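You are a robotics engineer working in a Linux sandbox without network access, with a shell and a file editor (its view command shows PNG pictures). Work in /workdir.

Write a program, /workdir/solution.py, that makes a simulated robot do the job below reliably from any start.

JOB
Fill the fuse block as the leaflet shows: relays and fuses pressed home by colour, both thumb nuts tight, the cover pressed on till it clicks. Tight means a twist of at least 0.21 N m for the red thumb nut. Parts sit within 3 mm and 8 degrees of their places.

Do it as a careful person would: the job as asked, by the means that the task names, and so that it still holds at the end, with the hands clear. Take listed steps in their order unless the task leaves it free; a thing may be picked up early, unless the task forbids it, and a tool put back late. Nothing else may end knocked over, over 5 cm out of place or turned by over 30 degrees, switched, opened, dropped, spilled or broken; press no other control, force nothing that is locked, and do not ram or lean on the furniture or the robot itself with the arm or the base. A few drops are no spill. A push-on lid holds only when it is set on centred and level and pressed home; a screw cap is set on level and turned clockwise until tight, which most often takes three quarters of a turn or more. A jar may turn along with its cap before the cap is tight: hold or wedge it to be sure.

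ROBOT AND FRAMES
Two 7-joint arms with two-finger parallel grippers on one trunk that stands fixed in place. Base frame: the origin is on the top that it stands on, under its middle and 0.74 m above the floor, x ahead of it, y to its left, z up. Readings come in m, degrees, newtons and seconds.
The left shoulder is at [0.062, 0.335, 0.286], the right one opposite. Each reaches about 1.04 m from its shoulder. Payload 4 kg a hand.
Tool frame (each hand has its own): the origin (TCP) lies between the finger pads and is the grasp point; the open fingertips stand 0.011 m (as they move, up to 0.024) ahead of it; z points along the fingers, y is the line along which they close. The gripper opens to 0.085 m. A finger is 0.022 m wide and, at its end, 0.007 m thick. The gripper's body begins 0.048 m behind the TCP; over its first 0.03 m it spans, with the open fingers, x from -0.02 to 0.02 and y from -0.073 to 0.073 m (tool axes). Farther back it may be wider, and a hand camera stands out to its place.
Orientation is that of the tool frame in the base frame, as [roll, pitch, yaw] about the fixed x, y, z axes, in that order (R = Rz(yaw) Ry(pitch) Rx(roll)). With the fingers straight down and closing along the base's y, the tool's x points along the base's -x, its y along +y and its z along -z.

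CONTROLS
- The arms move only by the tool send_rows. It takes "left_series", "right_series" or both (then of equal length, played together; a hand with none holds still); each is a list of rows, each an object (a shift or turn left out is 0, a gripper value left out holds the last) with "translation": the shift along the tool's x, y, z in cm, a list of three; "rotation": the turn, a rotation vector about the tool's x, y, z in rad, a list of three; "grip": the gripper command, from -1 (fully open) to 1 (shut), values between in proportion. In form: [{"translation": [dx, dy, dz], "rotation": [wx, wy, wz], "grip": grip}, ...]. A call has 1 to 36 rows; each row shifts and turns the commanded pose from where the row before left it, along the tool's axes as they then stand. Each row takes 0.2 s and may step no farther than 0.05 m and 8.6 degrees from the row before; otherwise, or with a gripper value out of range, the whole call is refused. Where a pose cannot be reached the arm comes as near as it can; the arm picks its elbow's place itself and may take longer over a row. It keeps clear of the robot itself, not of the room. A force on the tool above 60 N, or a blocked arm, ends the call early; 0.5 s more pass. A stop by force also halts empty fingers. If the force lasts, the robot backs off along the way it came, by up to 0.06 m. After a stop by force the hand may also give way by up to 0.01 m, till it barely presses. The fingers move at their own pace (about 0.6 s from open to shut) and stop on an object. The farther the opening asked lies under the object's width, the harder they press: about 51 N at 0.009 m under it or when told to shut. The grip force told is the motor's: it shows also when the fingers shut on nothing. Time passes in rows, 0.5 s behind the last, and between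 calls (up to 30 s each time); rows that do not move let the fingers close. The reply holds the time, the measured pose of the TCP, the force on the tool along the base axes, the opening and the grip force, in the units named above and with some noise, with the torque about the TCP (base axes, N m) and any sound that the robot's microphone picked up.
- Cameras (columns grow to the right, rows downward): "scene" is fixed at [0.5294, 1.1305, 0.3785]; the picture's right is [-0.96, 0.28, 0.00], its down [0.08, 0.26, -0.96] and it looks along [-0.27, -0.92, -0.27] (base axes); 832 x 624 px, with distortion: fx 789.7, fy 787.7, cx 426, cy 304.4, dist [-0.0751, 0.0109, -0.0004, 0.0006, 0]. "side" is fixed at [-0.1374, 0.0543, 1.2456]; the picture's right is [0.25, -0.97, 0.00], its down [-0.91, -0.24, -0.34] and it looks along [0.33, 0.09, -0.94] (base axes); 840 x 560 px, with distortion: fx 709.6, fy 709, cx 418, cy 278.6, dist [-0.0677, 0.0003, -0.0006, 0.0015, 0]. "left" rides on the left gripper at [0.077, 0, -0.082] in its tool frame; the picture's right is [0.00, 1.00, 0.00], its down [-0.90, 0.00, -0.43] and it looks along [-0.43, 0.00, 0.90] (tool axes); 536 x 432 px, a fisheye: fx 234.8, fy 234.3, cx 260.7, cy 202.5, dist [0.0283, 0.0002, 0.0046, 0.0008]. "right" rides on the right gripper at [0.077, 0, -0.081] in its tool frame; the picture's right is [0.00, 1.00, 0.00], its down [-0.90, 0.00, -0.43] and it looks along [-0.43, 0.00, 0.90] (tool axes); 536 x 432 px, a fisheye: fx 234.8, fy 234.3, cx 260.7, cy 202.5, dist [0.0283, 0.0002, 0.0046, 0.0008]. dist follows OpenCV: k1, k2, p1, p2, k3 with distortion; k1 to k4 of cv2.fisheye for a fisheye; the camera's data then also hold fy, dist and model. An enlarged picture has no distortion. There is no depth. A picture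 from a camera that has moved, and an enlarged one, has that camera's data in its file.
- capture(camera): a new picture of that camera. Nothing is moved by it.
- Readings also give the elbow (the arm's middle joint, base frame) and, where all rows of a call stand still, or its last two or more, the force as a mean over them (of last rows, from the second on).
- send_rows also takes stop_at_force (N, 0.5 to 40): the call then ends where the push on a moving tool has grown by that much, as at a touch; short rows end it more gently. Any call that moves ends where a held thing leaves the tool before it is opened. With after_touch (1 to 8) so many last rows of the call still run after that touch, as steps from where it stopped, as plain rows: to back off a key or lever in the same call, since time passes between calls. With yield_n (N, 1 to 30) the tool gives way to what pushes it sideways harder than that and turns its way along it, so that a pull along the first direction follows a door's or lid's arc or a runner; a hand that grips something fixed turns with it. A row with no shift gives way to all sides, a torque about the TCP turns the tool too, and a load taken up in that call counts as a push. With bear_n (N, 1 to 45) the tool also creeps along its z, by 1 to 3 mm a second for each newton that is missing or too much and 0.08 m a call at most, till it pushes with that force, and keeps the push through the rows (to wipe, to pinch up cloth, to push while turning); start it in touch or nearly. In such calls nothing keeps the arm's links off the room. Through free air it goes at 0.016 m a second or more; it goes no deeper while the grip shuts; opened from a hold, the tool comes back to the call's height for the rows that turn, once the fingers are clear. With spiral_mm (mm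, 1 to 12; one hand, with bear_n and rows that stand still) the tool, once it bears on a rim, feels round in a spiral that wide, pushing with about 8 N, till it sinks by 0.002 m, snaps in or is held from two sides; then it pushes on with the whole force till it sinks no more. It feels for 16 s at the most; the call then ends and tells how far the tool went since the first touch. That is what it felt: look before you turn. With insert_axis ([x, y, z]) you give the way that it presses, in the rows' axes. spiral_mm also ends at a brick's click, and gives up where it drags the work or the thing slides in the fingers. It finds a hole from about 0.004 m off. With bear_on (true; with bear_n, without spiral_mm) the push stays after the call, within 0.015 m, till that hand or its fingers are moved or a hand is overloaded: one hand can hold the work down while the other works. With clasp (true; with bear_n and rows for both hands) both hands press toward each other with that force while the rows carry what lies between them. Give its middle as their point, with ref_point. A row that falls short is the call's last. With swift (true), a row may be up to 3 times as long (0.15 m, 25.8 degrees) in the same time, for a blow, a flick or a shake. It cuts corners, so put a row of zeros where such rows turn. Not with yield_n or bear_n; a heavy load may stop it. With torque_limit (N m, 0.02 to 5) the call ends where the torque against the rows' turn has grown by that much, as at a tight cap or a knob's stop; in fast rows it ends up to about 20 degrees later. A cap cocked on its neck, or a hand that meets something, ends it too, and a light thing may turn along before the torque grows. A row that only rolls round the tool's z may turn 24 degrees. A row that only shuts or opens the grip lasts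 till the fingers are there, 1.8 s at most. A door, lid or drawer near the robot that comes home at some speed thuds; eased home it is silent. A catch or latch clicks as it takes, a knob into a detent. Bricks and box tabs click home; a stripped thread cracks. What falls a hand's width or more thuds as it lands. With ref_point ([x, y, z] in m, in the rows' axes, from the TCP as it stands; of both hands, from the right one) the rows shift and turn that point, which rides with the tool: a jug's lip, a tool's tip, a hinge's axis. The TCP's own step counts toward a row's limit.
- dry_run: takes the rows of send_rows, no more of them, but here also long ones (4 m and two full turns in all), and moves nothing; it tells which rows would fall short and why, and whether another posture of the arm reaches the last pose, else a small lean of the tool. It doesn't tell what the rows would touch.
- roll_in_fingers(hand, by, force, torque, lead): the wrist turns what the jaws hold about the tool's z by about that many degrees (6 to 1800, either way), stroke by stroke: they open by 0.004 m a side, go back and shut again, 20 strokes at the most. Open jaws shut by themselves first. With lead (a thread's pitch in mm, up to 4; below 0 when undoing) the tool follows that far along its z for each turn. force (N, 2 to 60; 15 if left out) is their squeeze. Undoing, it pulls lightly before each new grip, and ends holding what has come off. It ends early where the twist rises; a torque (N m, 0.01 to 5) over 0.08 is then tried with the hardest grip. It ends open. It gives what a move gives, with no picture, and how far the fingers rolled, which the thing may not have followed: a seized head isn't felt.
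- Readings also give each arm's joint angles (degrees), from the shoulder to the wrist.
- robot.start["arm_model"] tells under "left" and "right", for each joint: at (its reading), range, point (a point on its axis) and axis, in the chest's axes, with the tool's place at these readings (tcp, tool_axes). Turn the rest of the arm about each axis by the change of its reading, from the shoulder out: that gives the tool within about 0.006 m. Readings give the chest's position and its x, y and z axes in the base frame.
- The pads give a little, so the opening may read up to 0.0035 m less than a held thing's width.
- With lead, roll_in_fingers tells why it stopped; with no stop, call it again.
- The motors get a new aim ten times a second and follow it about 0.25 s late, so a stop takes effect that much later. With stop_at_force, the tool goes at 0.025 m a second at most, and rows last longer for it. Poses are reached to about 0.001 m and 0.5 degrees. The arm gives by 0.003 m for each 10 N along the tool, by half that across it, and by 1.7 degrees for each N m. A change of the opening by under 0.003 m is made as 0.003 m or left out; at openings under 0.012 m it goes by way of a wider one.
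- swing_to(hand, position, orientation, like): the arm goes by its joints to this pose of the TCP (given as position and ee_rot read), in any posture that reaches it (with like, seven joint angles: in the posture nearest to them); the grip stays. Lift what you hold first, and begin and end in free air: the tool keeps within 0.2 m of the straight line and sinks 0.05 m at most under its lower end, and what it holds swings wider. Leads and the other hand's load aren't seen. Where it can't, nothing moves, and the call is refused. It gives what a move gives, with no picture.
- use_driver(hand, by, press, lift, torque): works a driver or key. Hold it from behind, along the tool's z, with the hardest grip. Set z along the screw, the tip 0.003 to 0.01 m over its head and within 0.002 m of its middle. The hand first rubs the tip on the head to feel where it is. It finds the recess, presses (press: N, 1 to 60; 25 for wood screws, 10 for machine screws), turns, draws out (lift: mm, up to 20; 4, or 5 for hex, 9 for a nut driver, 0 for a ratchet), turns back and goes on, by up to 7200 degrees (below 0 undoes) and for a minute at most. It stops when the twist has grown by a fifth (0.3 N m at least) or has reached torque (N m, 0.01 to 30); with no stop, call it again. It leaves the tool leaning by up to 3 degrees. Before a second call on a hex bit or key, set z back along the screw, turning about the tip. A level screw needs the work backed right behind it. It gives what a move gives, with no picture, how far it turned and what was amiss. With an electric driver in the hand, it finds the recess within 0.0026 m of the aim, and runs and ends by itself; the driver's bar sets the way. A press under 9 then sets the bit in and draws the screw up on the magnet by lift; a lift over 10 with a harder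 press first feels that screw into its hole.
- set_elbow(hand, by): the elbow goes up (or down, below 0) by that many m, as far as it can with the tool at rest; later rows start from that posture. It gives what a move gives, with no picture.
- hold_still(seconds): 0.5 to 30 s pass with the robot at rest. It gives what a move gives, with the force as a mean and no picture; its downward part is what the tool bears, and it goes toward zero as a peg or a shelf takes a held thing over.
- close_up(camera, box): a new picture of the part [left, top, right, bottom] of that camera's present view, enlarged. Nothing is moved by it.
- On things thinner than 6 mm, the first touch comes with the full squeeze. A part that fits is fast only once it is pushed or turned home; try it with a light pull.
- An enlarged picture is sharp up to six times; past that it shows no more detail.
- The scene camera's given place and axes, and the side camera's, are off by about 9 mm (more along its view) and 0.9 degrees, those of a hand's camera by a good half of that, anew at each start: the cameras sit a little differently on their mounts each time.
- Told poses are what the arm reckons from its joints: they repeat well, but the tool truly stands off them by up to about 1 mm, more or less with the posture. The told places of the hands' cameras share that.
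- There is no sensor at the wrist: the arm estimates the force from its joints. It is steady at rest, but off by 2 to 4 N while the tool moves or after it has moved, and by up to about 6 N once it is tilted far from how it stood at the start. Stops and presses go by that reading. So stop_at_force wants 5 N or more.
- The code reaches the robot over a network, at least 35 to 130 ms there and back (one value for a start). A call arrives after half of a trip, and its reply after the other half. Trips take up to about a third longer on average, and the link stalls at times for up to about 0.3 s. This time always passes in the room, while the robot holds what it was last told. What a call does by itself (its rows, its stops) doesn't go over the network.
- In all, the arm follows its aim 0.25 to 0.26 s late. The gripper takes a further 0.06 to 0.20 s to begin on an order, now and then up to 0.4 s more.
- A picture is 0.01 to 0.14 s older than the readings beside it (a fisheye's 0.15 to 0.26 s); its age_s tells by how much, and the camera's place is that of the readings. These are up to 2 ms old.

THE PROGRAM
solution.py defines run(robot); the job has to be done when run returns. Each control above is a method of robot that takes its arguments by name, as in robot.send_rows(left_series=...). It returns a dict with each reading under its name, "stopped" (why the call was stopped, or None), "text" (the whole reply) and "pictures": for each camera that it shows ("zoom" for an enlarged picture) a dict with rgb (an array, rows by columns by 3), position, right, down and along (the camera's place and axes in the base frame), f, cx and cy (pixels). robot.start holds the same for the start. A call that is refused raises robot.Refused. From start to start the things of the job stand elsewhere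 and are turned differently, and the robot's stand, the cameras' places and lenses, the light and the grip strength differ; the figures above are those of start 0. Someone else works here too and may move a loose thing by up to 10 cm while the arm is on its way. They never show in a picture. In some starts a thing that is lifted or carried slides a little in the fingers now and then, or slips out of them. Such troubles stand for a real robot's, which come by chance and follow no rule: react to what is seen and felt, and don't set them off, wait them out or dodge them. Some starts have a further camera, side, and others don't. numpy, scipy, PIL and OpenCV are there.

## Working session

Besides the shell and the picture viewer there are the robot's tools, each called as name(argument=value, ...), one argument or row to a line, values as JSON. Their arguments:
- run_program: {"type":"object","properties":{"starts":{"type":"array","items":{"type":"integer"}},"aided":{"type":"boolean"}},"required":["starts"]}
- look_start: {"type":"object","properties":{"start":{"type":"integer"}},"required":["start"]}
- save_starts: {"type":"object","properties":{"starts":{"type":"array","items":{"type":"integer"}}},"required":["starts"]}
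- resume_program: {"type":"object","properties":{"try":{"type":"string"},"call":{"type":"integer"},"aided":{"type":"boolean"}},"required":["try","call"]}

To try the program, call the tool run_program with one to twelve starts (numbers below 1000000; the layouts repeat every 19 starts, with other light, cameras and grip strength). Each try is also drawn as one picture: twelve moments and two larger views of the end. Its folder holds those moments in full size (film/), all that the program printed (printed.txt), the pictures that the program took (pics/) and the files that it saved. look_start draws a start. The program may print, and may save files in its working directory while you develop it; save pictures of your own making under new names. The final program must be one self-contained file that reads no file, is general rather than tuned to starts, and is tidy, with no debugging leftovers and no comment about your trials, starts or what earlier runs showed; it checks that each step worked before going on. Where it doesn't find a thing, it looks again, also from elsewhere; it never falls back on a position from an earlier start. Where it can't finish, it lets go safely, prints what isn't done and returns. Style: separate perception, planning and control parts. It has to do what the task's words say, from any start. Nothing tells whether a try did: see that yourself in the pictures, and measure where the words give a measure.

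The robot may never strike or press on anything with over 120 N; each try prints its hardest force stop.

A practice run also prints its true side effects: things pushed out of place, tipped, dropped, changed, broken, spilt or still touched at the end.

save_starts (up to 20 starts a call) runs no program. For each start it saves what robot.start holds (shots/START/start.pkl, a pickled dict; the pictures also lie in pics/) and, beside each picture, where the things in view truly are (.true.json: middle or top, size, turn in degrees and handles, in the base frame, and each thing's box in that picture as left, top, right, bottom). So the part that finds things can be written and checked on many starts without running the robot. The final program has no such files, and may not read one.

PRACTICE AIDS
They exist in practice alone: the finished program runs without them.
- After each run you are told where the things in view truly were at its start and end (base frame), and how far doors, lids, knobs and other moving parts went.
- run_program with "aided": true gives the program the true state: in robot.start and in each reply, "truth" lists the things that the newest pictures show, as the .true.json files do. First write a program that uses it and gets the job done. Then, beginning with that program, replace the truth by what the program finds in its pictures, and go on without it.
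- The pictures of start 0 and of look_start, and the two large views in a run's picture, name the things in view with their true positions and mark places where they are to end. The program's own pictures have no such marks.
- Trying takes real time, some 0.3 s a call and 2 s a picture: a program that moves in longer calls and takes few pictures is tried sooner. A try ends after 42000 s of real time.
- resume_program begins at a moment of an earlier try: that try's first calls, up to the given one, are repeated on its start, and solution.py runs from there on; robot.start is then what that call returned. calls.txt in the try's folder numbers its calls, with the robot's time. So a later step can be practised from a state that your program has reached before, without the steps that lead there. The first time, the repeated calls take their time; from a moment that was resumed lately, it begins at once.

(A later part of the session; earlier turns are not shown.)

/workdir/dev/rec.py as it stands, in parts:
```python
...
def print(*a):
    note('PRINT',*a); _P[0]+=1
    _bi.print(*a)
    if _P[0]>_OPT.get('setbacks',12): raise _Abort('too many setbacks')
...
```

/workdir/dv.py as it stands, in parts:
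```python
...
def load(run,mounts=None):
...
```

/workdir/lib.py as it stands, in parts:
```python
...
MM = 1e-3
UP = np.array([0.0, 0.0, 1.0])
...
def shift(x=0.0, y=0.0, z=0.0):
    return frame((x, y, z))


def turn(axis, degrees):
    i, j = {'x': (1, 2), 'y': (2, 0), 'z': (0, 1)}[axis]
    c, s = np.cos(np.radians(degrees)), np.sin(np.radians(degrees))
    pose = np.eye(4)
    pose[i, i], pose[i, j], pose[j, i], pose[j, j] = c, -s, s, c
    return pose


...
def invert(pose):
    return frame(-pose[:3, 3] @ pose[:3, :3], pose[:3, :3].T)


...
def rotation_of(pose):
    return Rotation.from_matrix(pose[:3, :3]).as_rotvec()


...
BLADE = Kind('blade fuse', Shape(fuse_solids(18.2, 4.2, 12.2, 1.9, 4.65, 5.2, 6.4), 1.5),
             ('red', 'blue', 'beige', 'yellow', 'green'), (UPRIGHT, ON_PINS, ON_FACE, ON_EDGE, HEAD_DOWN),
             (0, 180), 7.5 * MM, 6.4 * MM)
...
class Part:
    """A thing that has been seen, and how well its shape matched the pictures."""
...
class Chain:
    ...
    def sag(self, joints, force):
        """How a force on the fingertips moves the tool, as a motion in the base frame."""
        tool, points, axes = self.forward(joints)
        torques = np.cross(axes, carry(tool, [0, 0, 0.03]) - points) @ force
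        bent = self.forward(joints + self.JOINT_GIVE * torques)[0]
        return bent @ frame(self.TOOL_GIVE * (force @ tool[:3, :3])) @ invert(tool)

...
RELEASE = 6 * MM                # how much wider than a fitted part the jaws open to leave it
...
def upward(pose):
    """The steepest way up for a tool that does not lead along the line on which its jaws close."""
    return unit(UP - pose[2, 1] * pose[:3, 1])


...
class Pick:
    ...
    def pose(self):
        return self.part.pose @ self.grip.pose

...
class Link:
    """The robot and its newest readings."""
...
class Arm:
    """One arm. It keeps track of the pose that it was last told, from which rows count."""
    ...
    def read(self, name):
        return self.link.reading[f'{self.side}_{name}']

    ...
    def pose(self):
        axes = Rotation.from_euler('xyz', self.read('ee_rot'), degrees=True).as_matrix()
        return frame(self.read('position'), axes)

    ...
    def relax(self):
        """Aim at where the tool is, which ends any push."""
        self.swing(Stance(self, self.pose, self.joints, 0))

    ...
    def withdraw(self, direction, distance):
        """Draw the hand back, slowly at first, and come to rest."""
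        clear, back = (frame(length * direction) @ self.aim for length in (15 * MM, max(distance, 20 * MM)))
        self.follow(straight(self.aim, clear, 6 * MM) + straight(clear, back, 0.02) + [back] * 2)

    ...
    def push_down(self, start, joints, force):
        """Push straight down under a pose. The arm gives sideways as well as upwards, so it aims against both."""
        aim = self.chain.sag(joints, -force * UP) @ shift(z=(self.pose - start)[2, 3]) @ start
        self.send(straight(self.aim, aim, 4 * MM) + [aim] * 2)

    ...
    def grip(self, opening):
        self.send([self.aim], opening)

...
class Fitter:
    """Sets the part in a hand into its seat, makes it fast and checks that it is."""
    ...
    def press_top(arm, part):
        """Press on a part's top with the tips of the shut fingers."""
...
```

```bash
cd /workdir && for r in 037_start107:'20 A' 037_start109:'15 A' 041_start140:MAIN 041_start147:'40 A'; do echo "== $r"; grep -A22 "line_up ${r#*:} " runs/${r%%:*}/log.txt | grep -E "line_up|press|felt|lowered|heard|look_at" | tail -15 | cut -c1-150; done; echo; grep -A22 "line_up 30 A " runs/037_start107/log.txt | grep -E "line_up|press|felt|lowered|heard|look_at" | tail -13 | cut -c1-150
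```

```text
== 037_start107:20 A
#597 t1389 v116 line_up 20 A left lean 20 block [-0.3 -0.  -0. ]
#600 t1393 v116    press 4 [-0.2 -0.3 -0.1] [1.4, 3.7, 2.2]
#601 t1394 v116    press 12 [-0.2 -0.2 -1.5] [2.7, 2.5, 8.7]
#602 t1396 v116    press 20 [-0.1 -0.1 -3.3] [3.8, 2.5, 16.0]
#603 t1397 v116 felt (0, 0) sunk 3.2 [-0.  -0.1  3.6]
#604 t1398 v116    press 12 [ 0.  -0.2  0. ] [2.3, 2.4, 11.1]
#605 t1399 v116     send_rows left F [3.6, 2.8, 14.1] w 0.0051 heard: snap
#605 t1399 v116    press 20 [-0.3 -0.2 -2.6] [3.6, 2.8, 14.1]
#609 t1403 v117 look_at yellow blade fuse off [ 0.3 -0.3  1.9] ang 1.5 q 0.92
#643 t1470 v124 line_up 15 A left lean 20 block [-0.5  0.2 -0. ]
#646 t1474 v124    press 4 [ 0.3 -0.  -0.6] [0.5, 3.1, 3.6]
== 037_start109:15 A
#683 t1540 v133    press 20 [ 0.  -0.5 -3. ] [3.0, -1.4, 16.9]
#684 t1540 v133 felt (0, 0) sunk 2.5 [ 0.1 -0.5  3.9]
#685 t1542 v133    press 12 [ 0.1 -0.2 -0.1] [2.5, -0.1, 13.0]
#686 t1543 v133     send_rows left F [3.5, 0.5, 16.4] w 0.0051 heard: snap
#686 t1543 v133    press 20 [-0.3 -0.1 -2. ] [3.5, 0.5, 16.4]
#690 t1547 v134 look_at blue blade fuse off [-0.2  0.1  0.8] ang 0.5 q 0.92
#704 t1574 v137 line_up 30 A right lean 0 block [ 0.  -0.6 -0. ]
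#707 t1578 v137    press 4 [0.2 0.4 0.1] [0.1, 0.2, 4.2]
#708 t1579 v137    press 12 [ 0.  -0.1 -1.2] [0.5, 1.1, 12.1]
#709 t1581 v137    press 20 [ 0. -0. -2.] [0.0, 1.1, 19.4]
#710 t1582 v137 felt (0, 0) sunk 2.1 [0.1 0.  4.9]
#711 t1583 v137    press 12 [-0.1  0.   0. ] [-1.2, 0.1, 12.6]
#712 t1584 v137    press 20 [-0.1  0.  -0.1] [-1.2, 1.4, 19.1]
#713 t1586 v137    press 27 [-0.2  0.2 -0.5] [-1.2, 0.7, 26.6]
#714 t1587 v137     send_rows right F [-0.7, 1.9, 25.8] w 0.0051 heard: snap
== 041_start140:MAIN
#218 t719 v49 line_up MAIN left lean 0 block [ 0.1 -0.4  0. ]
#221 t724 v49 lowered [-0.2  0.9  5.4]
#222 t725 v49    press 12 [ 0.1  0.1 -0.4] [-1.8, 1.5, 11.8]
#223 t726 v49    press 20 [ 0.   0.1 -1.9] [-2.3, 1.0, 18.1]
#224 t728 v49     send_rows left F [-1.3, 0.7, 21.2] w 0.028 heard: snap
#224 t728 v49    press 27 [-0.2  0.  -5. ] [-1.3, 0.7, 21.2]
#228 t732 v50 look_at black relay off [-0.   0.9 -0.3] ang 0.5 q 0.94
#241 t752 v53 line_up FUEL left lean 0 block [ 0.3 -0.2  0. ]
#244 t757 v53 lowered [-0.2 -0.   6.4]
#245 t758 v53    press 12 [-0.2  0.  -0.8] [0.2, 2.6, 11.6]
#246 t760 v53    press 20 [-0.4  0.  -2.1] [0.0, 3.0, 20.2]
#247 t761 v53    press 27 [-0.2  0.1 -3.5] [0.5, 3.1, 25.4]
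#248 t763 v53     send_rows left F [1.1, 3.4, 27.5] w 0.028 heard: snap
#248 t763 v53    press 33 [-0.2  0.2 -6.7] [1.1, 3.4, 27.5]
#252 t768 v54 look_at grey relay off [-0.1  0.5  0. ] ang 3.0 q 0.93
== 041_start147:40 A
#488 t1157 v99 line_up 40 A left lean 0 block [ 0.4 -0.2  0. ]
#491 t1162 v99 lowered [ 0.2 -0.   5.8]
#492 t1163 v99    press 12 [-0.3 -0.2 -1.6] [1.0, -0.5, 11.1]
#493 t1164 v99     send_rows left F [2.1, -2.4, 12.3] w 0.0087 heard: snap
#493 t1164 v99    press 20 [-0.4  0.1 -5.1] [2.1, -2.4, 12.3]
#497 t1168 v100 look_at orange maxi fuse off [ 0.1 -0.1  0.7] ang 0.3 q 0.95
#538 t1244 v109 line_up 60 A right lean 0 block [ 0.1 -0.1  0. ]
#541 t1249 v109 lowered [ 0.2 -0.   8.4]
#542 t1250 v109    press 12 [-0.1 -0.2 -3. ] [-0.6, -0.6, 10.6]
#543 t1252 v109    press 20 [-0.3 -0.2 -4.2] [-0.8, -1.0, 20.4]

#406 t1028 v79    press 27 [ 0.  -0.6 -8.5] [0.5, 0.5, 20.0]
#410 t1032 v80 look_at red maxi fuse off [ 0.5  0.1 -0.2] ang 0.7 q 0.96
#671 t1516 v128 line_up 30 A right lean 0 block None
#674 t1520 v128    press 4 [-0.2 -0.1 -0.2] [-2.8, -0.5, 4.3]
#675 t1521 v128    press 12 [-0.3 -0.1 -1.4] [-2.8, -1.5, 11.7]
#676 t1522 v128    press 20 [-0.3 -0.2 -2.4] [-3.6, -0.4, 19.6]
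#677 t1523 v128 felt (0, 0) sunk 2.2 [-0.3 -0.   4.5]
#678 t1525 v128    press 12 [0.1 0.  0. ] [-3.2, -0.7, 11.8]
#679 t1526 v128    press 20 [ 0.   0.  -0.1] [-3.3, -1.7, 19.7]
#680 t1528 v128    press 27 [-0.1 -0.1 -0.1] [-3.8, -1.2, 26.2]
#681 t1529 v128     send_rows right F [-2.5, -0.3, 27.7] w 0.0051 heard: snap
#681 t1529 v128    press 33 [-0.2  0.1 -4. ] [-2.5, -0.3, 27.7]
#685 t1533 v129 look_at green blade fuse off [-0.1  0.1 -0.3] ang 0.5 q 0.95
```

```bash
cd /workdir && sed -n 219,229p runs/041_start140/calls.txt; grep -c REFUSED runs/041_start140/log.txt; cp solution.py /tmp/clean_042.py; cat > solution.py <<'E'
import numpy as np
def tr(r):
    T=r['truth']; T=T['things'] if isinstance(T,dict) else T
    return [(t['name'],t['centre'],t.get('tilt')) for t in T if 'relay' in t['name'] and t.get('centre',[0,0,0])[1]>0.32]
def run(robot):
    s=robot.start
    print(s['left_position'],s['left_force'],s['left_opening'],tr(robot.capture(camera='left')))
    for i in range(8):
        r=robot.send_rows(left_series=[{'translation':[0,0,0.15]},{},{}])
        print(r['left_position'],r['left_force'],[l for l in r['text'].split('\n') if 'heard' in l],tr(robot.capture(camera='left')))
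        if r['left_force'][2]>45: break
    r=robot.send_rows(left_series=[{'translation':[0,0,-0.3]}]*5+[{},{}])
    print(r['left_position'],r['left_force'],tr(robot.capture(camera='left')))
    r=robot.send_rows(left_series=[{'grip':0}])
    r=robot.send_rows(left_series=[{'translation':[0,0,-1]}]*5+[{},{}])
    print(r['left_position'],r['left_force'],tr(robot.capture(camera='left')))
E
```

```text
219 720.1 s send_rows
220 722.5 s send_rows
221 723.5 s swing_to
222 724.9 s send_rows
223 726.4 s send_rows
224 727.8 s send_rows
225 728.7 s swing_to
226 729.9 s send_rows
227 732.2 s send_rows
228 732.3 s close_up
229 735.2 s send_rows
0
```

resume_program(
  try="041_start140",
  call=224,
  aided=true,
)

```text
start 140: the program ran to its end; ended at 744 s after 20 calls; force stops 0; side effects: none; picture: runs/043_start140/film.png
truly, at the start (base frame, m): main fuse middle [0.333, -0.156, 0.028], turned -90.0 degrees; black plug-in relay middle [0.383, -0.072, 0.025], turned -90.0 degrees; grey plug-in relay middle [0.383, 0.024, 0.025], turned -90.0 degrees; green plug-in relay middle [0.383, -0.12, 0.025], turned -90.0 degrees; black plug-in relay middle [0.484, -0.158, 0.014], turned -45.0 degrees; grey plug-in relay middle [0.481, 0.026, 0.014], turned -50.0 degrees; orange maxi fuse middle [0.325, -0.056, 0.023], turned -90.0 degrees; blue maxi fuse middle [0.325, 0.028, 0.023], turned -90.0 degrees; green maxi fuse middle [0.325, -0.098, 0.023], turned -90.0 degrees; red maxi fuse middle [0.325, -0.014, 0.023], turned -90.0 degrees; red blade fuse middle [0.126, -0.038, 0.002], turned 103.0 degrees; blue blade fuse middle [0.15, 0.091, 0.002], turned -31.0 degrees; beige blade fuse middle [0.103, -0.095, 0.002], turned 23.0 degrees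; yellow blade fuse middle [0.099, 0.082, 0.002], turned 51.0 degrees; blue blade fuse middle [0.078, -0.029, 0.002], turned 78.0 degrees; green blade fuse middle [0.269, -0.026, 0.021], turned -90.0 degrees
truly, at the end (base frame, m): main fuse middle [0.277, 0.159, 0.045], turned -90.0 degrees; black plug-in relay middle [0.359, 0.336, 0.055], turned -90.0 degrees; grey plug-in relay middle [0.383, 0.024, 0.025], turned -90.0 degrees; green plug-in relay middle [0.383, -0.12, 0.025], turned -90.0 degrees; black plug-in relay middle [0.484, -0.158, 0.014], turned -45.0 degrees; grey plug-in relay middle [0.481, 0.026, 0.014], turned -50.0 degrees; orange maxi fuse middle [0.325, -0.056, 0.023], turned -90.0 degrees; blue maxi fuse middle [0.325, 0.028, 0.023], turned -90.0 degrees; green maxi fuse middle [0.325, -0.098, 0.023], turned -90.0 degrees; red maxi fuse middle [0.325, -0.014, 0.023], turned -90.0 degrees; red blade fuse middle [0.126, -0.038, 0.002], turned 103.0 degrees; blue blade fuse middle [0.15, 0.091, 0.002], turned -31.0 degrees; beige blade fuse middle [0.103, -0.095, 0.002], turned 23.0 degrees; yellow blade fuse middle [0.099, 0.082, 0.002], turned 51.0 degrees; blue blade fuse middle [0.078, -0.029, 0.002], turned 78.0 degrees; green blade fuse middle [0.269, -0.026, 0.021], turned -90.0 degrees
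[0.3578, 0.3368, 0.0834] [-1.3, 0.7, 21.2] 0.028 [('black plug-in relay', [0.359, 0.336, 0.057], 0)]
[0.3579, 0.3369, 0.0821] [-0.4, 0.7, 20.1] [] [('black plug-in relay', [0.359, 0.336, 0.055], 0)]
[0.3579, 0.3369, 0.0821] [-1.0, 0.6, 23.9] [] [('black plug-in relay', [0.359, 0.336, 0.055], 0)]
[0.3579, 0.3369, 0.0821] [-2.0, 0.0, 28.9] [] [('black plug-in relay', [0.359, 0.336, 0.055], 0)]
[0.358, 0.3369, 0.082] [-2.7, 0.2, 33.8] [] [('black plug-in relay', [0.359, 0.336, 0.055], 0)]
[0.358, 0.3369, 0.0819] [-4.0, 0.2, 39.0] [] [('black plug-in relay', [0.359, 0.336, 0.055], 0)]
[0.358, 0.3369, 0.0818] [-3.7, 0.3, 39.4] [] [('black plug-in relay', [0.359, 0.336, 0.055], 0)]
[0.358, 0.3369, 0.0818] [-5.5, 1.0, 45.3] [] [('black plug-in relay', [0.359, 0.336, 0.055], 0)]
[0.3579, 0.3369, 0.0817] [2.4, 1.0, 6.2] [('black plug-in relay', [0.359, 0.336, 0.055], 0)]
[0.3546, 0.3375, 0.1291] [-0.2, 1.0, 0.1] [('black plug-in relay', [0.359, 0.336, 0.055], 0)]
```

```bash
cd /workdir && cat > solution.py <<'E'
import numpy as np
def tr(r):
    T=r['truth']; T=T['things'] if isinstance(T,dict) else T
    return [(t['name'],t['centre'],t.get('tilt'),t.get('turn')) for t in T if 'yellow' in t['name']]
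def run(robot):
    s=robot.start
    print(s['text'][:900])
    side='left' if s['left_opening']<0.01 else 'right'
    print(side,s[side+'_position'],s[side+'_force'],s[side+'_opening'],tr(robot.capture(camera=side)))
    for i in range(5):
        r=robot.send_rows(**{side+'_series':[{'translation':[0,0,0.1]},{},{}]})
        print(r[side+'_position'],r[side+'_force'],[l for l in r['text'].split('\n') if 'heard' in l],tr(robot.capture(camera=side)))
        if r[side+'_force'][2]>45: break
E
```

```text
(no output)
```

resume_program(
  try="042_start159",
  call=704,
  aided=true,
)

```text
start 159: the program ran to its end; ended at 1526 s after 11 calls; force stops 0; side effects: fb blade4 is still touched; picture: runs/044_start159/film.png
truly, at the start (base frame, m): main fuse middle [0.333, -0.156, 0.028], turned -90.0 degrees; black plug-in relay middle [0.383, -0.072, 0.025], turned -90.0 degrees; grey plug-in relay middle [0.383, 0.024, 0.025], turned -90.0 degrees; green plug-in relay middle [0.383, -0.12, 0.025], turned -90.0 degrees; black plug-in relay middle [0.484, -0.158, 0.014], turned -45.0 degrees; grey plug-in relay middle [0.481, 0.026, 0.014], turned -50.0 degrees; orange maxi fuse middle [0.325, -0.056, 0.023], turned -90.0 degrees; blue maxi fuse middle [0.325, 0.028, 0.023], turned -90.0 degrees; green maxi fuse middle [0.325, -0.098, 0.023], turned -90.0 degrees; red maxi fuse middle [0.325, -0.014, 0.023], turned -90.0 degrees; red blade fuse middle [0.126, -0.038, 0.002], turned 103.0 degrees; blue blade fuse middle [0.15, 0.091, 0.002], turned -31.0 degrees; beige blade fuse middle [0.103, -0.095, 0.002], turned 23.0 degrees; yellow blade fuse middle [0.099, 0.082, 0.002], turned 51.0 degrees; blue blade fuse middle [0.078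, -0.029, 0.002], turned 78.0 degrees; green blade fuse middle [0.269, -0.026, 0.021], turned -90.0 degrees
truly, at the end (base frame, m): main fuse middle [0.277, 0.159, 0.045], turned -90.0 degrees; black plug-in relay middle [0.359, 0.336, 0.056], turned -90.0 degrees; grey plug-in relay middle [0.359, 0.288, 0.055], turned -90.0 degrees; green plug-in relay middle [0.359, 0.24, 0.055], turned -90.0 degrees; black plug-in relay middle [0.359, 0.192, 0.055], turned -90.0 degrees; grey plug-in relay middle [0.359, 0.144, 0.056], turned -90.0 degrees; orange maxi fuse middle [0.3, 0.343, 0.054], turned -90.0 degrees; blue maxi fuse middle [0.3, 0.304, 0.054], turned -90.0 degrees; green maxi fuse middle [0.3, 0.265, 0.054], turned -90.0 degrees; red maxi fuse middle [0.3, 0.226, 0.054], turned -90.0 degrees; red blade fuse middle [0.263, 0.349, 0.046], turned 90.0 degrees; blue blade fuse middle [0.263, 0.323, 0.047], turned 90.0 degrees; beige blade fuse middle [0.146, -0.016, 0.002], turned 23.0 degrees; yellow blade fuse middle [0.263, 0.271, 0.047], turned 90.0 degrees; blue blade fuse middle [0.078, -0.029, 0.002], turned 78.0 degrees; green blade fuse middle [0.269, -0.026, 0.021], turned -90.0 degrees
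t: 1519.6
left_position: [0.2638, 0.2605, 0.0766]
left_ee_rot: [-179.9, 20.8, -90.3]
left_force: [-0.6, -6.2, 24.7]
left_mean force: [0.33, -4.68, 25.99]
left_wrist_torque: [-0.16, 0.33, -0.15]
left_opening: 0.0052
left_gripper_force: 54.0
left_joint angles: [43.5, 25.1, 3.0, 137.9, 26.9, 33.7, 25.0]
left_elbow: [0.1931, 0.2109, 0.667]
right_position: [0.422, -0.07, 0.1909]
right_ee_rot: [161.2, -41.6, 117.4]
right_force: [-2.7, 1.6, -1.8]
right_mean force: [-2.74, 1.43, -1.8]
right_wrist_torque: [0.3, -0.31, -0.27]
right_opening: 0.026
right_gripper_force: 0.0
right_joint angles: [8.1, 25.5, 2.4, 118.9, -64.1, 52.6, 153.0]
right_elbow: [0.2399, -0.31, 0.666]
left joints allow a turn about the tool's z of: [220.0, -330.0]
chest position: [-0.0001, 0.0, 0.2858]
chest axes: [[1.0, 0.0, 0.0002], [0.0, 1.0, 0.0002], [-0.0002, -0.0002, 1.0]]
stops so far: 1
left [0.2638, 0.2605, 0.0766] [-0.6, -6.2, 24.7] 0.0052 [('yellow blade fuse', [0.263, 0.27, 0.048], 7, None)]
[0.2638, 0.2605, 0.0762] [-0.5, -5.5, 26.7] [] [('yellow blade fuse', [0.263, 0.27, 0.048], 7, None)]
[0.2638, 0.2605, 0.0762] [-0.6, -5.4, 29.7] [] [('yellow blade fuse', [0.263, 0.27, 0.048], 7, None)]
[0.2638, 0.2606, 0.0762] [-0.7, -7.1, 32.8] [] [('yellow blade fuse', [0.263, 0.27, 0.048], 7, None)]
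[0.2639, 0.2605, 0.0756] [-0.6, -7.0, 34.1] [] [('yellow blade fuse', [0.263, 0.27, 0.048], 7, None)]
[0.2633, 0.2625, 0.0734] [-0.9, -4.8, 28.6] ['heard: snap'] [('yellow blade fuse', [0.263, 0.271, 0.047], 1, None)]
```

save_starts(
  starts=[159],
)

```text
shots/159: start.pkl, pics/000_scene.true.json, pics/000_right.true.json, pics/000_left.true.json, pics/000_side.true.json
```

```bash
cd /workdir
cat build.py; ./py - <<'E'
import glob,re,collections
# presses that ended without a click
for f in sorted(glob.glob('runs/03[0-9]_start*/log.txt')+glob.glob('runs/041*/log.txt')):
    L=open(f).read().split('\n'); cur=None
    for l in L:
        if ' line_up ' in l: cur=[l]
        elif cur is not None:
            cur.append(l)
            if 'snapshot' in l or 'PRINT' in l or 'END' in l:
                txt='\n'.join(cur); n=len(re.findall('look_at',txt))
                if 'stud' not in cur[0] and '125 A' not in cur[0] and n and (n>1 or 'heard' not in txt):
                    print(f[5:17],cur[0].split('line_up')[1][:22],'looks',n,'heard' in txt,[x.split('press')[1].split(']')[0] for x in cur if '  press' in x][-12:][:12] if 0 else '', [x.split('look_at')[1][-34:] for x in cur if 'look_at' in x])
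                cur=None
E
```

```text
import sys,glob,re
parts=[open(f).read().strip('\n') for f in sorted(glob.glob('/workdir/src/*.py'))]
lib='\n\n\n'.join(parts)+'\n'
clean=re.sub(r'(?m)^ *note\(.*\n','',lib)
open('/workdir/lib.py','w').write(lib+'\n\ndef note(*a): pass\n')
open('/workdir/final.py','w').write(clean)
files=[a for a in sys.argv[1:] if a.endswith('.py')]; opts=[a for a in sys.argv[1:] if '=' in a]
text=clean
if files: text=lib+'\n\n_OPT=dict('+', '.join(opts)+')\n'+''.join('\n\n'+open(f).read() for f in files)
open('/workdir/solution.py','w').write(text)
compile(text,'solution.py','exec')
print(len(clean.split('\n')),'lines')
031_start98/  FUEL left lean 0 bloc looks 2 True  ['ff [ 0.1 -0.2  3.7] ang 2.7 q 0.83', 'y off [0.3 0.1 2.3] ang 1.5 q 0.81']
037_start112  SPARK right lean 0 bl looks 2 True  ['y off [1.1 0.1 3.4] ang 2.6 q 0.82', 'y off [0.6 0.1 1.8] ang 1.0 q 0.86']
037_start113  SPARK right lean 0 bl looks 2 True  ['y off [1.1 0.1 4.9] ang 4.1 q 0.79', 'ff [-0.7 -0.1  3.5] ang 2.1 q 0.80']
```

```bash
cd /workdir && cat > /tmp/t_press.py <<'E'

import pickle
np.set_printoptions(precision=1,suppress=True,linewidth=200)
class _R:
    def __init__(s,r):
        s._r=r; s.Refused=r.Refused; d=pickle.load(open('/workdir/shots/159/start.pkl','rb'))
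        s.start={**d,**{k:v for k,v in r.start.items() if k!='pictures'},'arm_model':d['arm_model']}
    def __getattr__(s,n): return getattr(s._r,n)
def tr(robot):
    T=robot.capture(camera='left')['truth']; T=T['things'] if isinstance(T,dict) else T
    return [(t['centre'],t.get('tilt')) for t in T if 'yellow' in t['name']]
def run(robot):
    link=Link(_R(robot)); arm=Arm(link,'left')
    start,joints=arm.aim,arm.joints
    print(start[:3,3]/MM,joints,arm.read('force'),tr(robot))
    print((arm.chain.sag(joints,-30*UP)@start-start)[:3,3]/MM,rotation_of(arm.chain.sag(joints,-30*UP))*57.3)
    for force in (12,20,27,33,39,45):
        arm.push_down(start,joints,force)
        print(force,(arm.pose-start)[:3,3]/MM,rotation_of(arm.pose@invert(start))*57.3,arm.read('force'),arm.read('wrist_torque'),link.clicks,tr(robot))
E
cat lib.py /tmp/t_press.py > solution.py; sed -n 1,102p src/40_kin.py | grep -n -A14 "def sag"
```

```text
91:    def sag(self, joints, force):
92-        """How a force on the fingertips moves the tool, as a motion in the base frame."""
93-        tool, points, axes = self.forward(joints)
94-        torques = np.cross(axes, carry(tool, [0, 0, 0.03]) - points) @ force
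95-        bent = self.forward(joints + self.JOINT_GIVE * torques)[0]
96-        return bent @ frame(self.TOOL_GIVE * (force @ tool[:3, :3])) @ invert(tool)
97-
98-    def spine(self, joints):
99-        """Points along the arm from its shoulder to its gripper."""
100-        tool, points, _ = self.forward(joints)
101-        corners = [*points[1::2], carry(tool, [0, 0, -0.14])]
102-        return np.vstack([np.linspace(a, b, 9) for a, b in zip(corners, corners[1:])])
```

resume_program(
  try="042_start159",
  call=700,
  aided=true,
)

```text
start 159: the program ran to its end; ended at 1523 s after 13 calls; force stops 0; side effects: fb blade4 is still touched; picture: runs/046_start159/film.png
truly, at the start (base frame, m): main fuse middle [0.333, -0.156, 0.028], turned -90.0 degrees; black plug-in relay middle [0.383, -0.072, 0.025], turned -90.0 degrees; grey plug-in relay middle [0.383, 0.024, 0.025], turned -90.0 degrees; green plug-in relay middle [0.383, -0.12, 0.025], turned -90.0 degrees; black plug-in relay middle [0.484, -0.158, 0.014], turned -45.0 degrees; grey plug-in relay middle [0.481, 0.026, 0.014], turned -50.0 degrees; orange maxi fuse middle [0.325, -0.056, 0.023], turned -90.0 degrees; blue maxi fuse middle [0.325, 0.028, 0.023], turned -90.0 degrees; green maxi fuse middle [0.325, -0.098, 0.023], turned -90.0 degrees; red maxi fuse middle [0.325, -0.014, 0.023], turned -90.0 degrees; red blade fuse middle [0.126, -0.038, 0.002], turned 103.0 degrees; blue blade fuse middle [0.15, 0.091, 0.002], turned -31.0 degrees; beige blade fuse middle [0.103, -0.095, 0.002], turned 23.0 degrees; yellow blade fuse middle [0.099, 0.082, 0.002], turned 51.0 degrees; blue blade fuse middle [0.078, -0.029, 0.002], turned 78.0 degrees; green blade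 fuse middle [0.269, -0.026, 0.021], turned -90.0 degrees
truly, at the end (base frame, m): main fuse middle [0.277, 0.159, 0.045], turned -90.0 degrees; black plug-in relay middle [0.359, 0.336, 0.056], turned -90.0 degrees; grey plug-in relay middle [0.359, 0.288, 0.055], turned -90.0 degrees; green plug-in relay middle [0.359, 0.24, 0.055], turned -90.0 degrees; black plug-in relay middle [0.359, 0.192, 0.055], turned -90.0 degrees; grey plug-in relay middle [0.359, 0.144, 0.056], turned -90.0 degrees; orange maxi fuse middle [0.3, 0.343, 0.054], turned -90.0 degrees; blue maxi fuse middle [0.3, 0.304, 0.054], turned -90.0 degrees; green maxi fuse middle [0.3, 0.265, 0.054], turned -90.0 degrees; red maxi fuse middle [0.3, 0.226, 0.054], turned -90.0 degrees; red blade fuse middle [0.263, 0.349, 0.046], turned 90.0 degrees; blue blade fuse middle [0.263, 0.323, 0.047], turned 90.0 degrees; beige blade fuse middle [0.146, -0.016, 0.002], turned 23.0 degrees; yellow blade fuse middle [0.263, 0.271, 0.046], turned 90.0 degrees; blue blade fuse middle [0.078, -0.029, 0.002], turned 78.0 degrees; green blade fuse middle [0.269, -0.026, 0.021], turned -90.0 degrees
[263.5 263.1  82.4] [ 42.6  24.    2.6 137.7  26.1  35.1  26.5] [0.7, -1.0, -1.4] [([0.263, 0.272, 0.052], 1)]
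[ -0.6   0.8 -11.5] [-0.1  0.1 -0. ]
12 [-0.1 -0.2  0. ] [ 0.3 -0.   0.1] [-0.2, -0.7, 10.7] [0.08, 0.34, 0.12] 0 [([0.263, 0.272, 0.052], 1)]
20 [-0.1 -0.2 -0.1] [ 0.3 -0.1 -0. ] [-0.4, -2.0, 20.0] [0.11, 0.36, 0.13] 0 [([0.263, 0.272, 0.052], 1)]
27 [ 0.1 -1.  -0.5] [ 0.3 -0.2  0. ] [-0.6, -2.7, 27.9] [0.09, 0.38, 0.11] 0 [([0.263, 0.272, 0.052], 3)]
33 [ 0.6 -2.3 -4.9] [ 0.1 -0.2 -0.1] [0.1, -4.5, 21.9] [0.04, 0.35, 0.07] 0 [([0.263, 0.271, 0.049], 6)]
39 [ 0.  -1.3 -8.8] [ 0.2 -0.3 -0. ] [-0.5, -4.7, 31.6] [0.15, 0.25, 0.12] 1 [([0.263, 0.271, 0.047], 4)]
45 [ -0.3  -0.9 -11.1] [ 0.8 -0.3  0.1] [0.7, -2.7, 45.3] [0.44, 0.29, 0.26] 1 [([0.263, 0.271, 0.046], 0)]
```

```bash
cd /workdir && cat > /tmp/t_press2.py <<'E'

def note(*a): print(*a)
def run(robot):
    link=Link(_R(robot)); arm=Arm(link,'left')
    arm.relax(); arm.grip(0.0052+RELEASE); arm.withdraw(upward(arm.aim),0.05)
    print(tr(robot))
    pose=shift(0.263,0.271,0.0435+0.0025)@turn('x',7)@turn('z',90)
    po=arm.push_down
    def pd(*a):
        po(*a); print('      ',tr(robot),link.clicks,arm.pose[:3,3]/MM)
    arm.push_down=pd
    Fitter.press_top(arm,Part(BLADE,'yellow',pose))
    print(tr(robot))
E
cat lib.py /tmp/t_press.py /tmp/t_press2.py > solution.py; cat src/22_hand.py; grep -n -B1 -A6 "def upward\|def above\|^RELEASE\|^HOVER" src/*.py | cut -c1-170
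```

```text
def tip_reach(opening):
    """How far the fingertips stand ahead of the tool's origin."""
    return np.sqrt(0.0571 ** 2 - (opening / 2 - 0.0049) ** 2) - 0.0325


def hand_shape(opening):
    return hand_shape_in_steps(round(opening / (0.5 * MM)))


@functools.cache
def hand_shape_in_steps(half_millimetres):
    """The gripper, its camera and the wrist in the tool's frame."""
    gap = half_millimetres / 4
    tip = tip_reach(2 * gap * MM) / MM
    solids = [box(40, 80, -95, -48), disc(84, -170, -80), disc(92, -355, -170),
              box(42, 46, -118, -76, 79), box(50, 92, -178, -132, 62), box(24, 50, -128, -78, -48)]
    for side in (turn('z', 0), turn('z', 180)):
        sideways = side @ frame(axes=np.array([[0, 0, 1], [1, 0, 0], [0, 1, 0]]))
        knuckle = [(gap, tip - 40), (12, -62), (45, -75), (min(gap + 55, 73), tip - 88), (gap + 28, tip - 40)]
        solids += [box(22, 7, tip - 37.5, tip, y=gap + 3.5, place=side),
                   box(15, 7, tip - 42, tip - 6, y=gap + 10, place=side),
                   Solid(knuckle, -19.5, 19.5, place=sideways)]
    return Shape(solids, 4)
src/44_grips.py-4-
src/44_grips.py:5:HOVER = 70 * MM
src/44_grips.py-6-PAD_WIDTH = 22 * MM
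src/44_grips.py:7:RELEASE = 6 * MM                # how much wider than a fitted part the jaws open to leave it
src/44_grips.py-8-LEAST_DEPTH = 5 * MM            # of a grip from above; the pads squeeze a part out of a shallower one
src/44_grips.py-9-LEAST_BITE = 5                  # square mm on which each pad has to bear
src/44_grips.py-10-SURE_PAD = np.float32([(9.5, -36), (9.5, -1.5), (-9.5, -1.5), (-9.5, -36)])    # a pad less its rim, in mm
src/44_grips.py-11-
src/44_grips.py-12-
src/44_grips.py-13-@dataclass(eq=False)
--
src/44_grips.py-114-
src/44_grips.py:115:def upward(pose):
src/44_grips.py-116-    """The steepest way up for a tool that does not lead along the line on which its jaws close."""
src/44_grips.py-117-    return unit(UP - pose[2, 1] * pose[:3, 1])
src/44_grips.py-118-
src/44_grips.py-119-
src/44_grips.py:120:def above(pose, height):
src/44_grips.py-121-    return frame(height * upward(pose)) @ pose
src/44_grips.py-122-
src/44_grips.py-123-
src/44_grips.py-124-def backed(pose, distance):
src/44_grips.py-125-    return pose @ shift(z=-distance)
src/44_grips.py-126-
```

resume_program(
  try="042_start159",
  call=704,
  aided=true,
)

```text
start 159: the program ran to its end; ended at 1544 s after 29 calls; force stops 0; side effects: none; picture: runs/047_start159/film.png
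truly, at the start (base frame, m): main fuse middle [0.333, -0.156, 0.028], turned -90.0 degrees; black plug-in relay middle [0.383, -0.072, 0.025], turned -90.0 degrees; grey plug-in relay middle [0.383, 0.024, 0.025], turned -90.0 degrees; green plug-in relay middle [0.383, -0.12, 0.025], turned -90.0 degrees; black plug-in relay middle [0.484, -0.158, 0.014], turned -45.0 degrees; grey plug-in relay middle [0.481, 0.026, 0.014], turned -50.0 degrees; orange maxi fuse middle [0.325, -0.056, 0.023], turned -90.0 degrees; blue maxi fuse middle [0.325, 0.028, 0.023], turned -90.0 degrees; green maxi fuse middle [0.325, -0.098, 0.023], turned -90.0 degrees; red maxi fuse middle [0.325, -0.014, 0.023], turned -90.0 degrees; red blade fuse middle [0.126, -0.038, 0.002], turned 103.0 degrees; blue blade fuse middle [0.15, 0.091, 0.002], turned -31.0 degrees; beige blade fuse middle [0.103, -0.095, 0.002], turned 23.0 degrees; yellow blade fuse middle [0.099, 0.082, 0.002], turned 51.0 degrees; blue blade fuse middle [0.078, -0.029, 0.002], turned 78.0 degrees; green blade fuse middle [0.269, -0.026, 0.021], turned -90.0 degrees
truly, at the end (base frame, m): main fuse middle [0.277, 0.159, 0.045], turned -90.0 degrees; black plug-in relay middle [0.359, 0.336, 0.056], turned -90.0 degrees; grey plug-in relay middle [0.359, 0.288, 0.055], turned -90.0 degrees; green plug-in relay middle [0.359, 0.24, 0.055], turned -90.0 degrees; black plug-in relay middle [0.359, 0.192, 0.055], turned -90.0 degrees; grey plug-in relay middle [0.359, 0.144, 0.056], turned -90.0 degrees; orange maxi fuse middle [0.3, 0.343, 0.054], turned -90.0 degrees; blue maxi fuse middle [0.3, 0.304, 0.054], turned -90.0 degrees; green maxi fuse middle [0.3, 0.265, 0.054], turned -90.0 degrees; red maxi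 fuse middle [0.3, 0.226, 0.054], turned -90.0 degrees; red blade fuse middle [0.263, 0.349, 0.046], turned 90.0 degrees; blue blade fuse middle [0.263, 0.323, 0.047], turned 90.0 degrees; beige blade fuse middle [0.146, -0.016, 0.002], turned 23.0 degrees; yellow blade fuse middle [0.263, 0.271, 0.046], turned 90.0 degrees; blue blade fuse middle [0.078, -0.029, 0.002], turned 78.0 degrees; green blade fuse middle [0.269, -0.026, 0.021], turned -90.0 degrees
[([0.263, 0.27, 0.048], 7)]
       [([0.263, 0.27, 0.048], 7)] 0 [263.1 268.9  82.8]
   press 5 [ 0.1 -0.4 -1.3] [0.5, 2.0, 2.6]
       [([0.263, 0.27, 0.048], 7)] 0 [263.  268.9  82.5]
   press 12 [ 0.  -0.4 -1.6] [0.1, 3.0, 12.5]
       [([0.263, 0.27, 0.048], 7)] 0 [263.  269.   82.4]
   press 20 [ 0.  -0.3 -1.7] [-0.5, 1.9, 21.7]
       [([0.263, 0.27, 0.048], 7)] 0 [263.  269.   82.3]
   press 27 [ 0.  -0.3 -1.8] [-0.7, 2.4, 31.2]
       [([0.263, 0.27, 0.048], 7)] 0 [262.8 269.1  82.4]
   press 33 [-0.2 -0.2 -1.7] [-0.8, 2.7, 37.7]
       [([0.263, 0.27, 0.048], 7)] 0 [262.8 269.1  82.3]
   press 39 [-0.2 -0.2 -1.8] [-0.9, 3.0, 43.8]
       [([0.263, 0.27, 0.048], 6)] 0 [262.5 269.3  82.1]
   press 45 [-0.5  0.  -2. ] [-1.4, 3.7, 53.0]
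       [([0.263, 0.271, 0.046], 0)] 1 [262.3 270.6  81.1]
   press 51 [-0.7  1.3 -3. ] [-0.5, 6.6, 57.7]
[([0.263, 0.271, 0.046], 0)]
```

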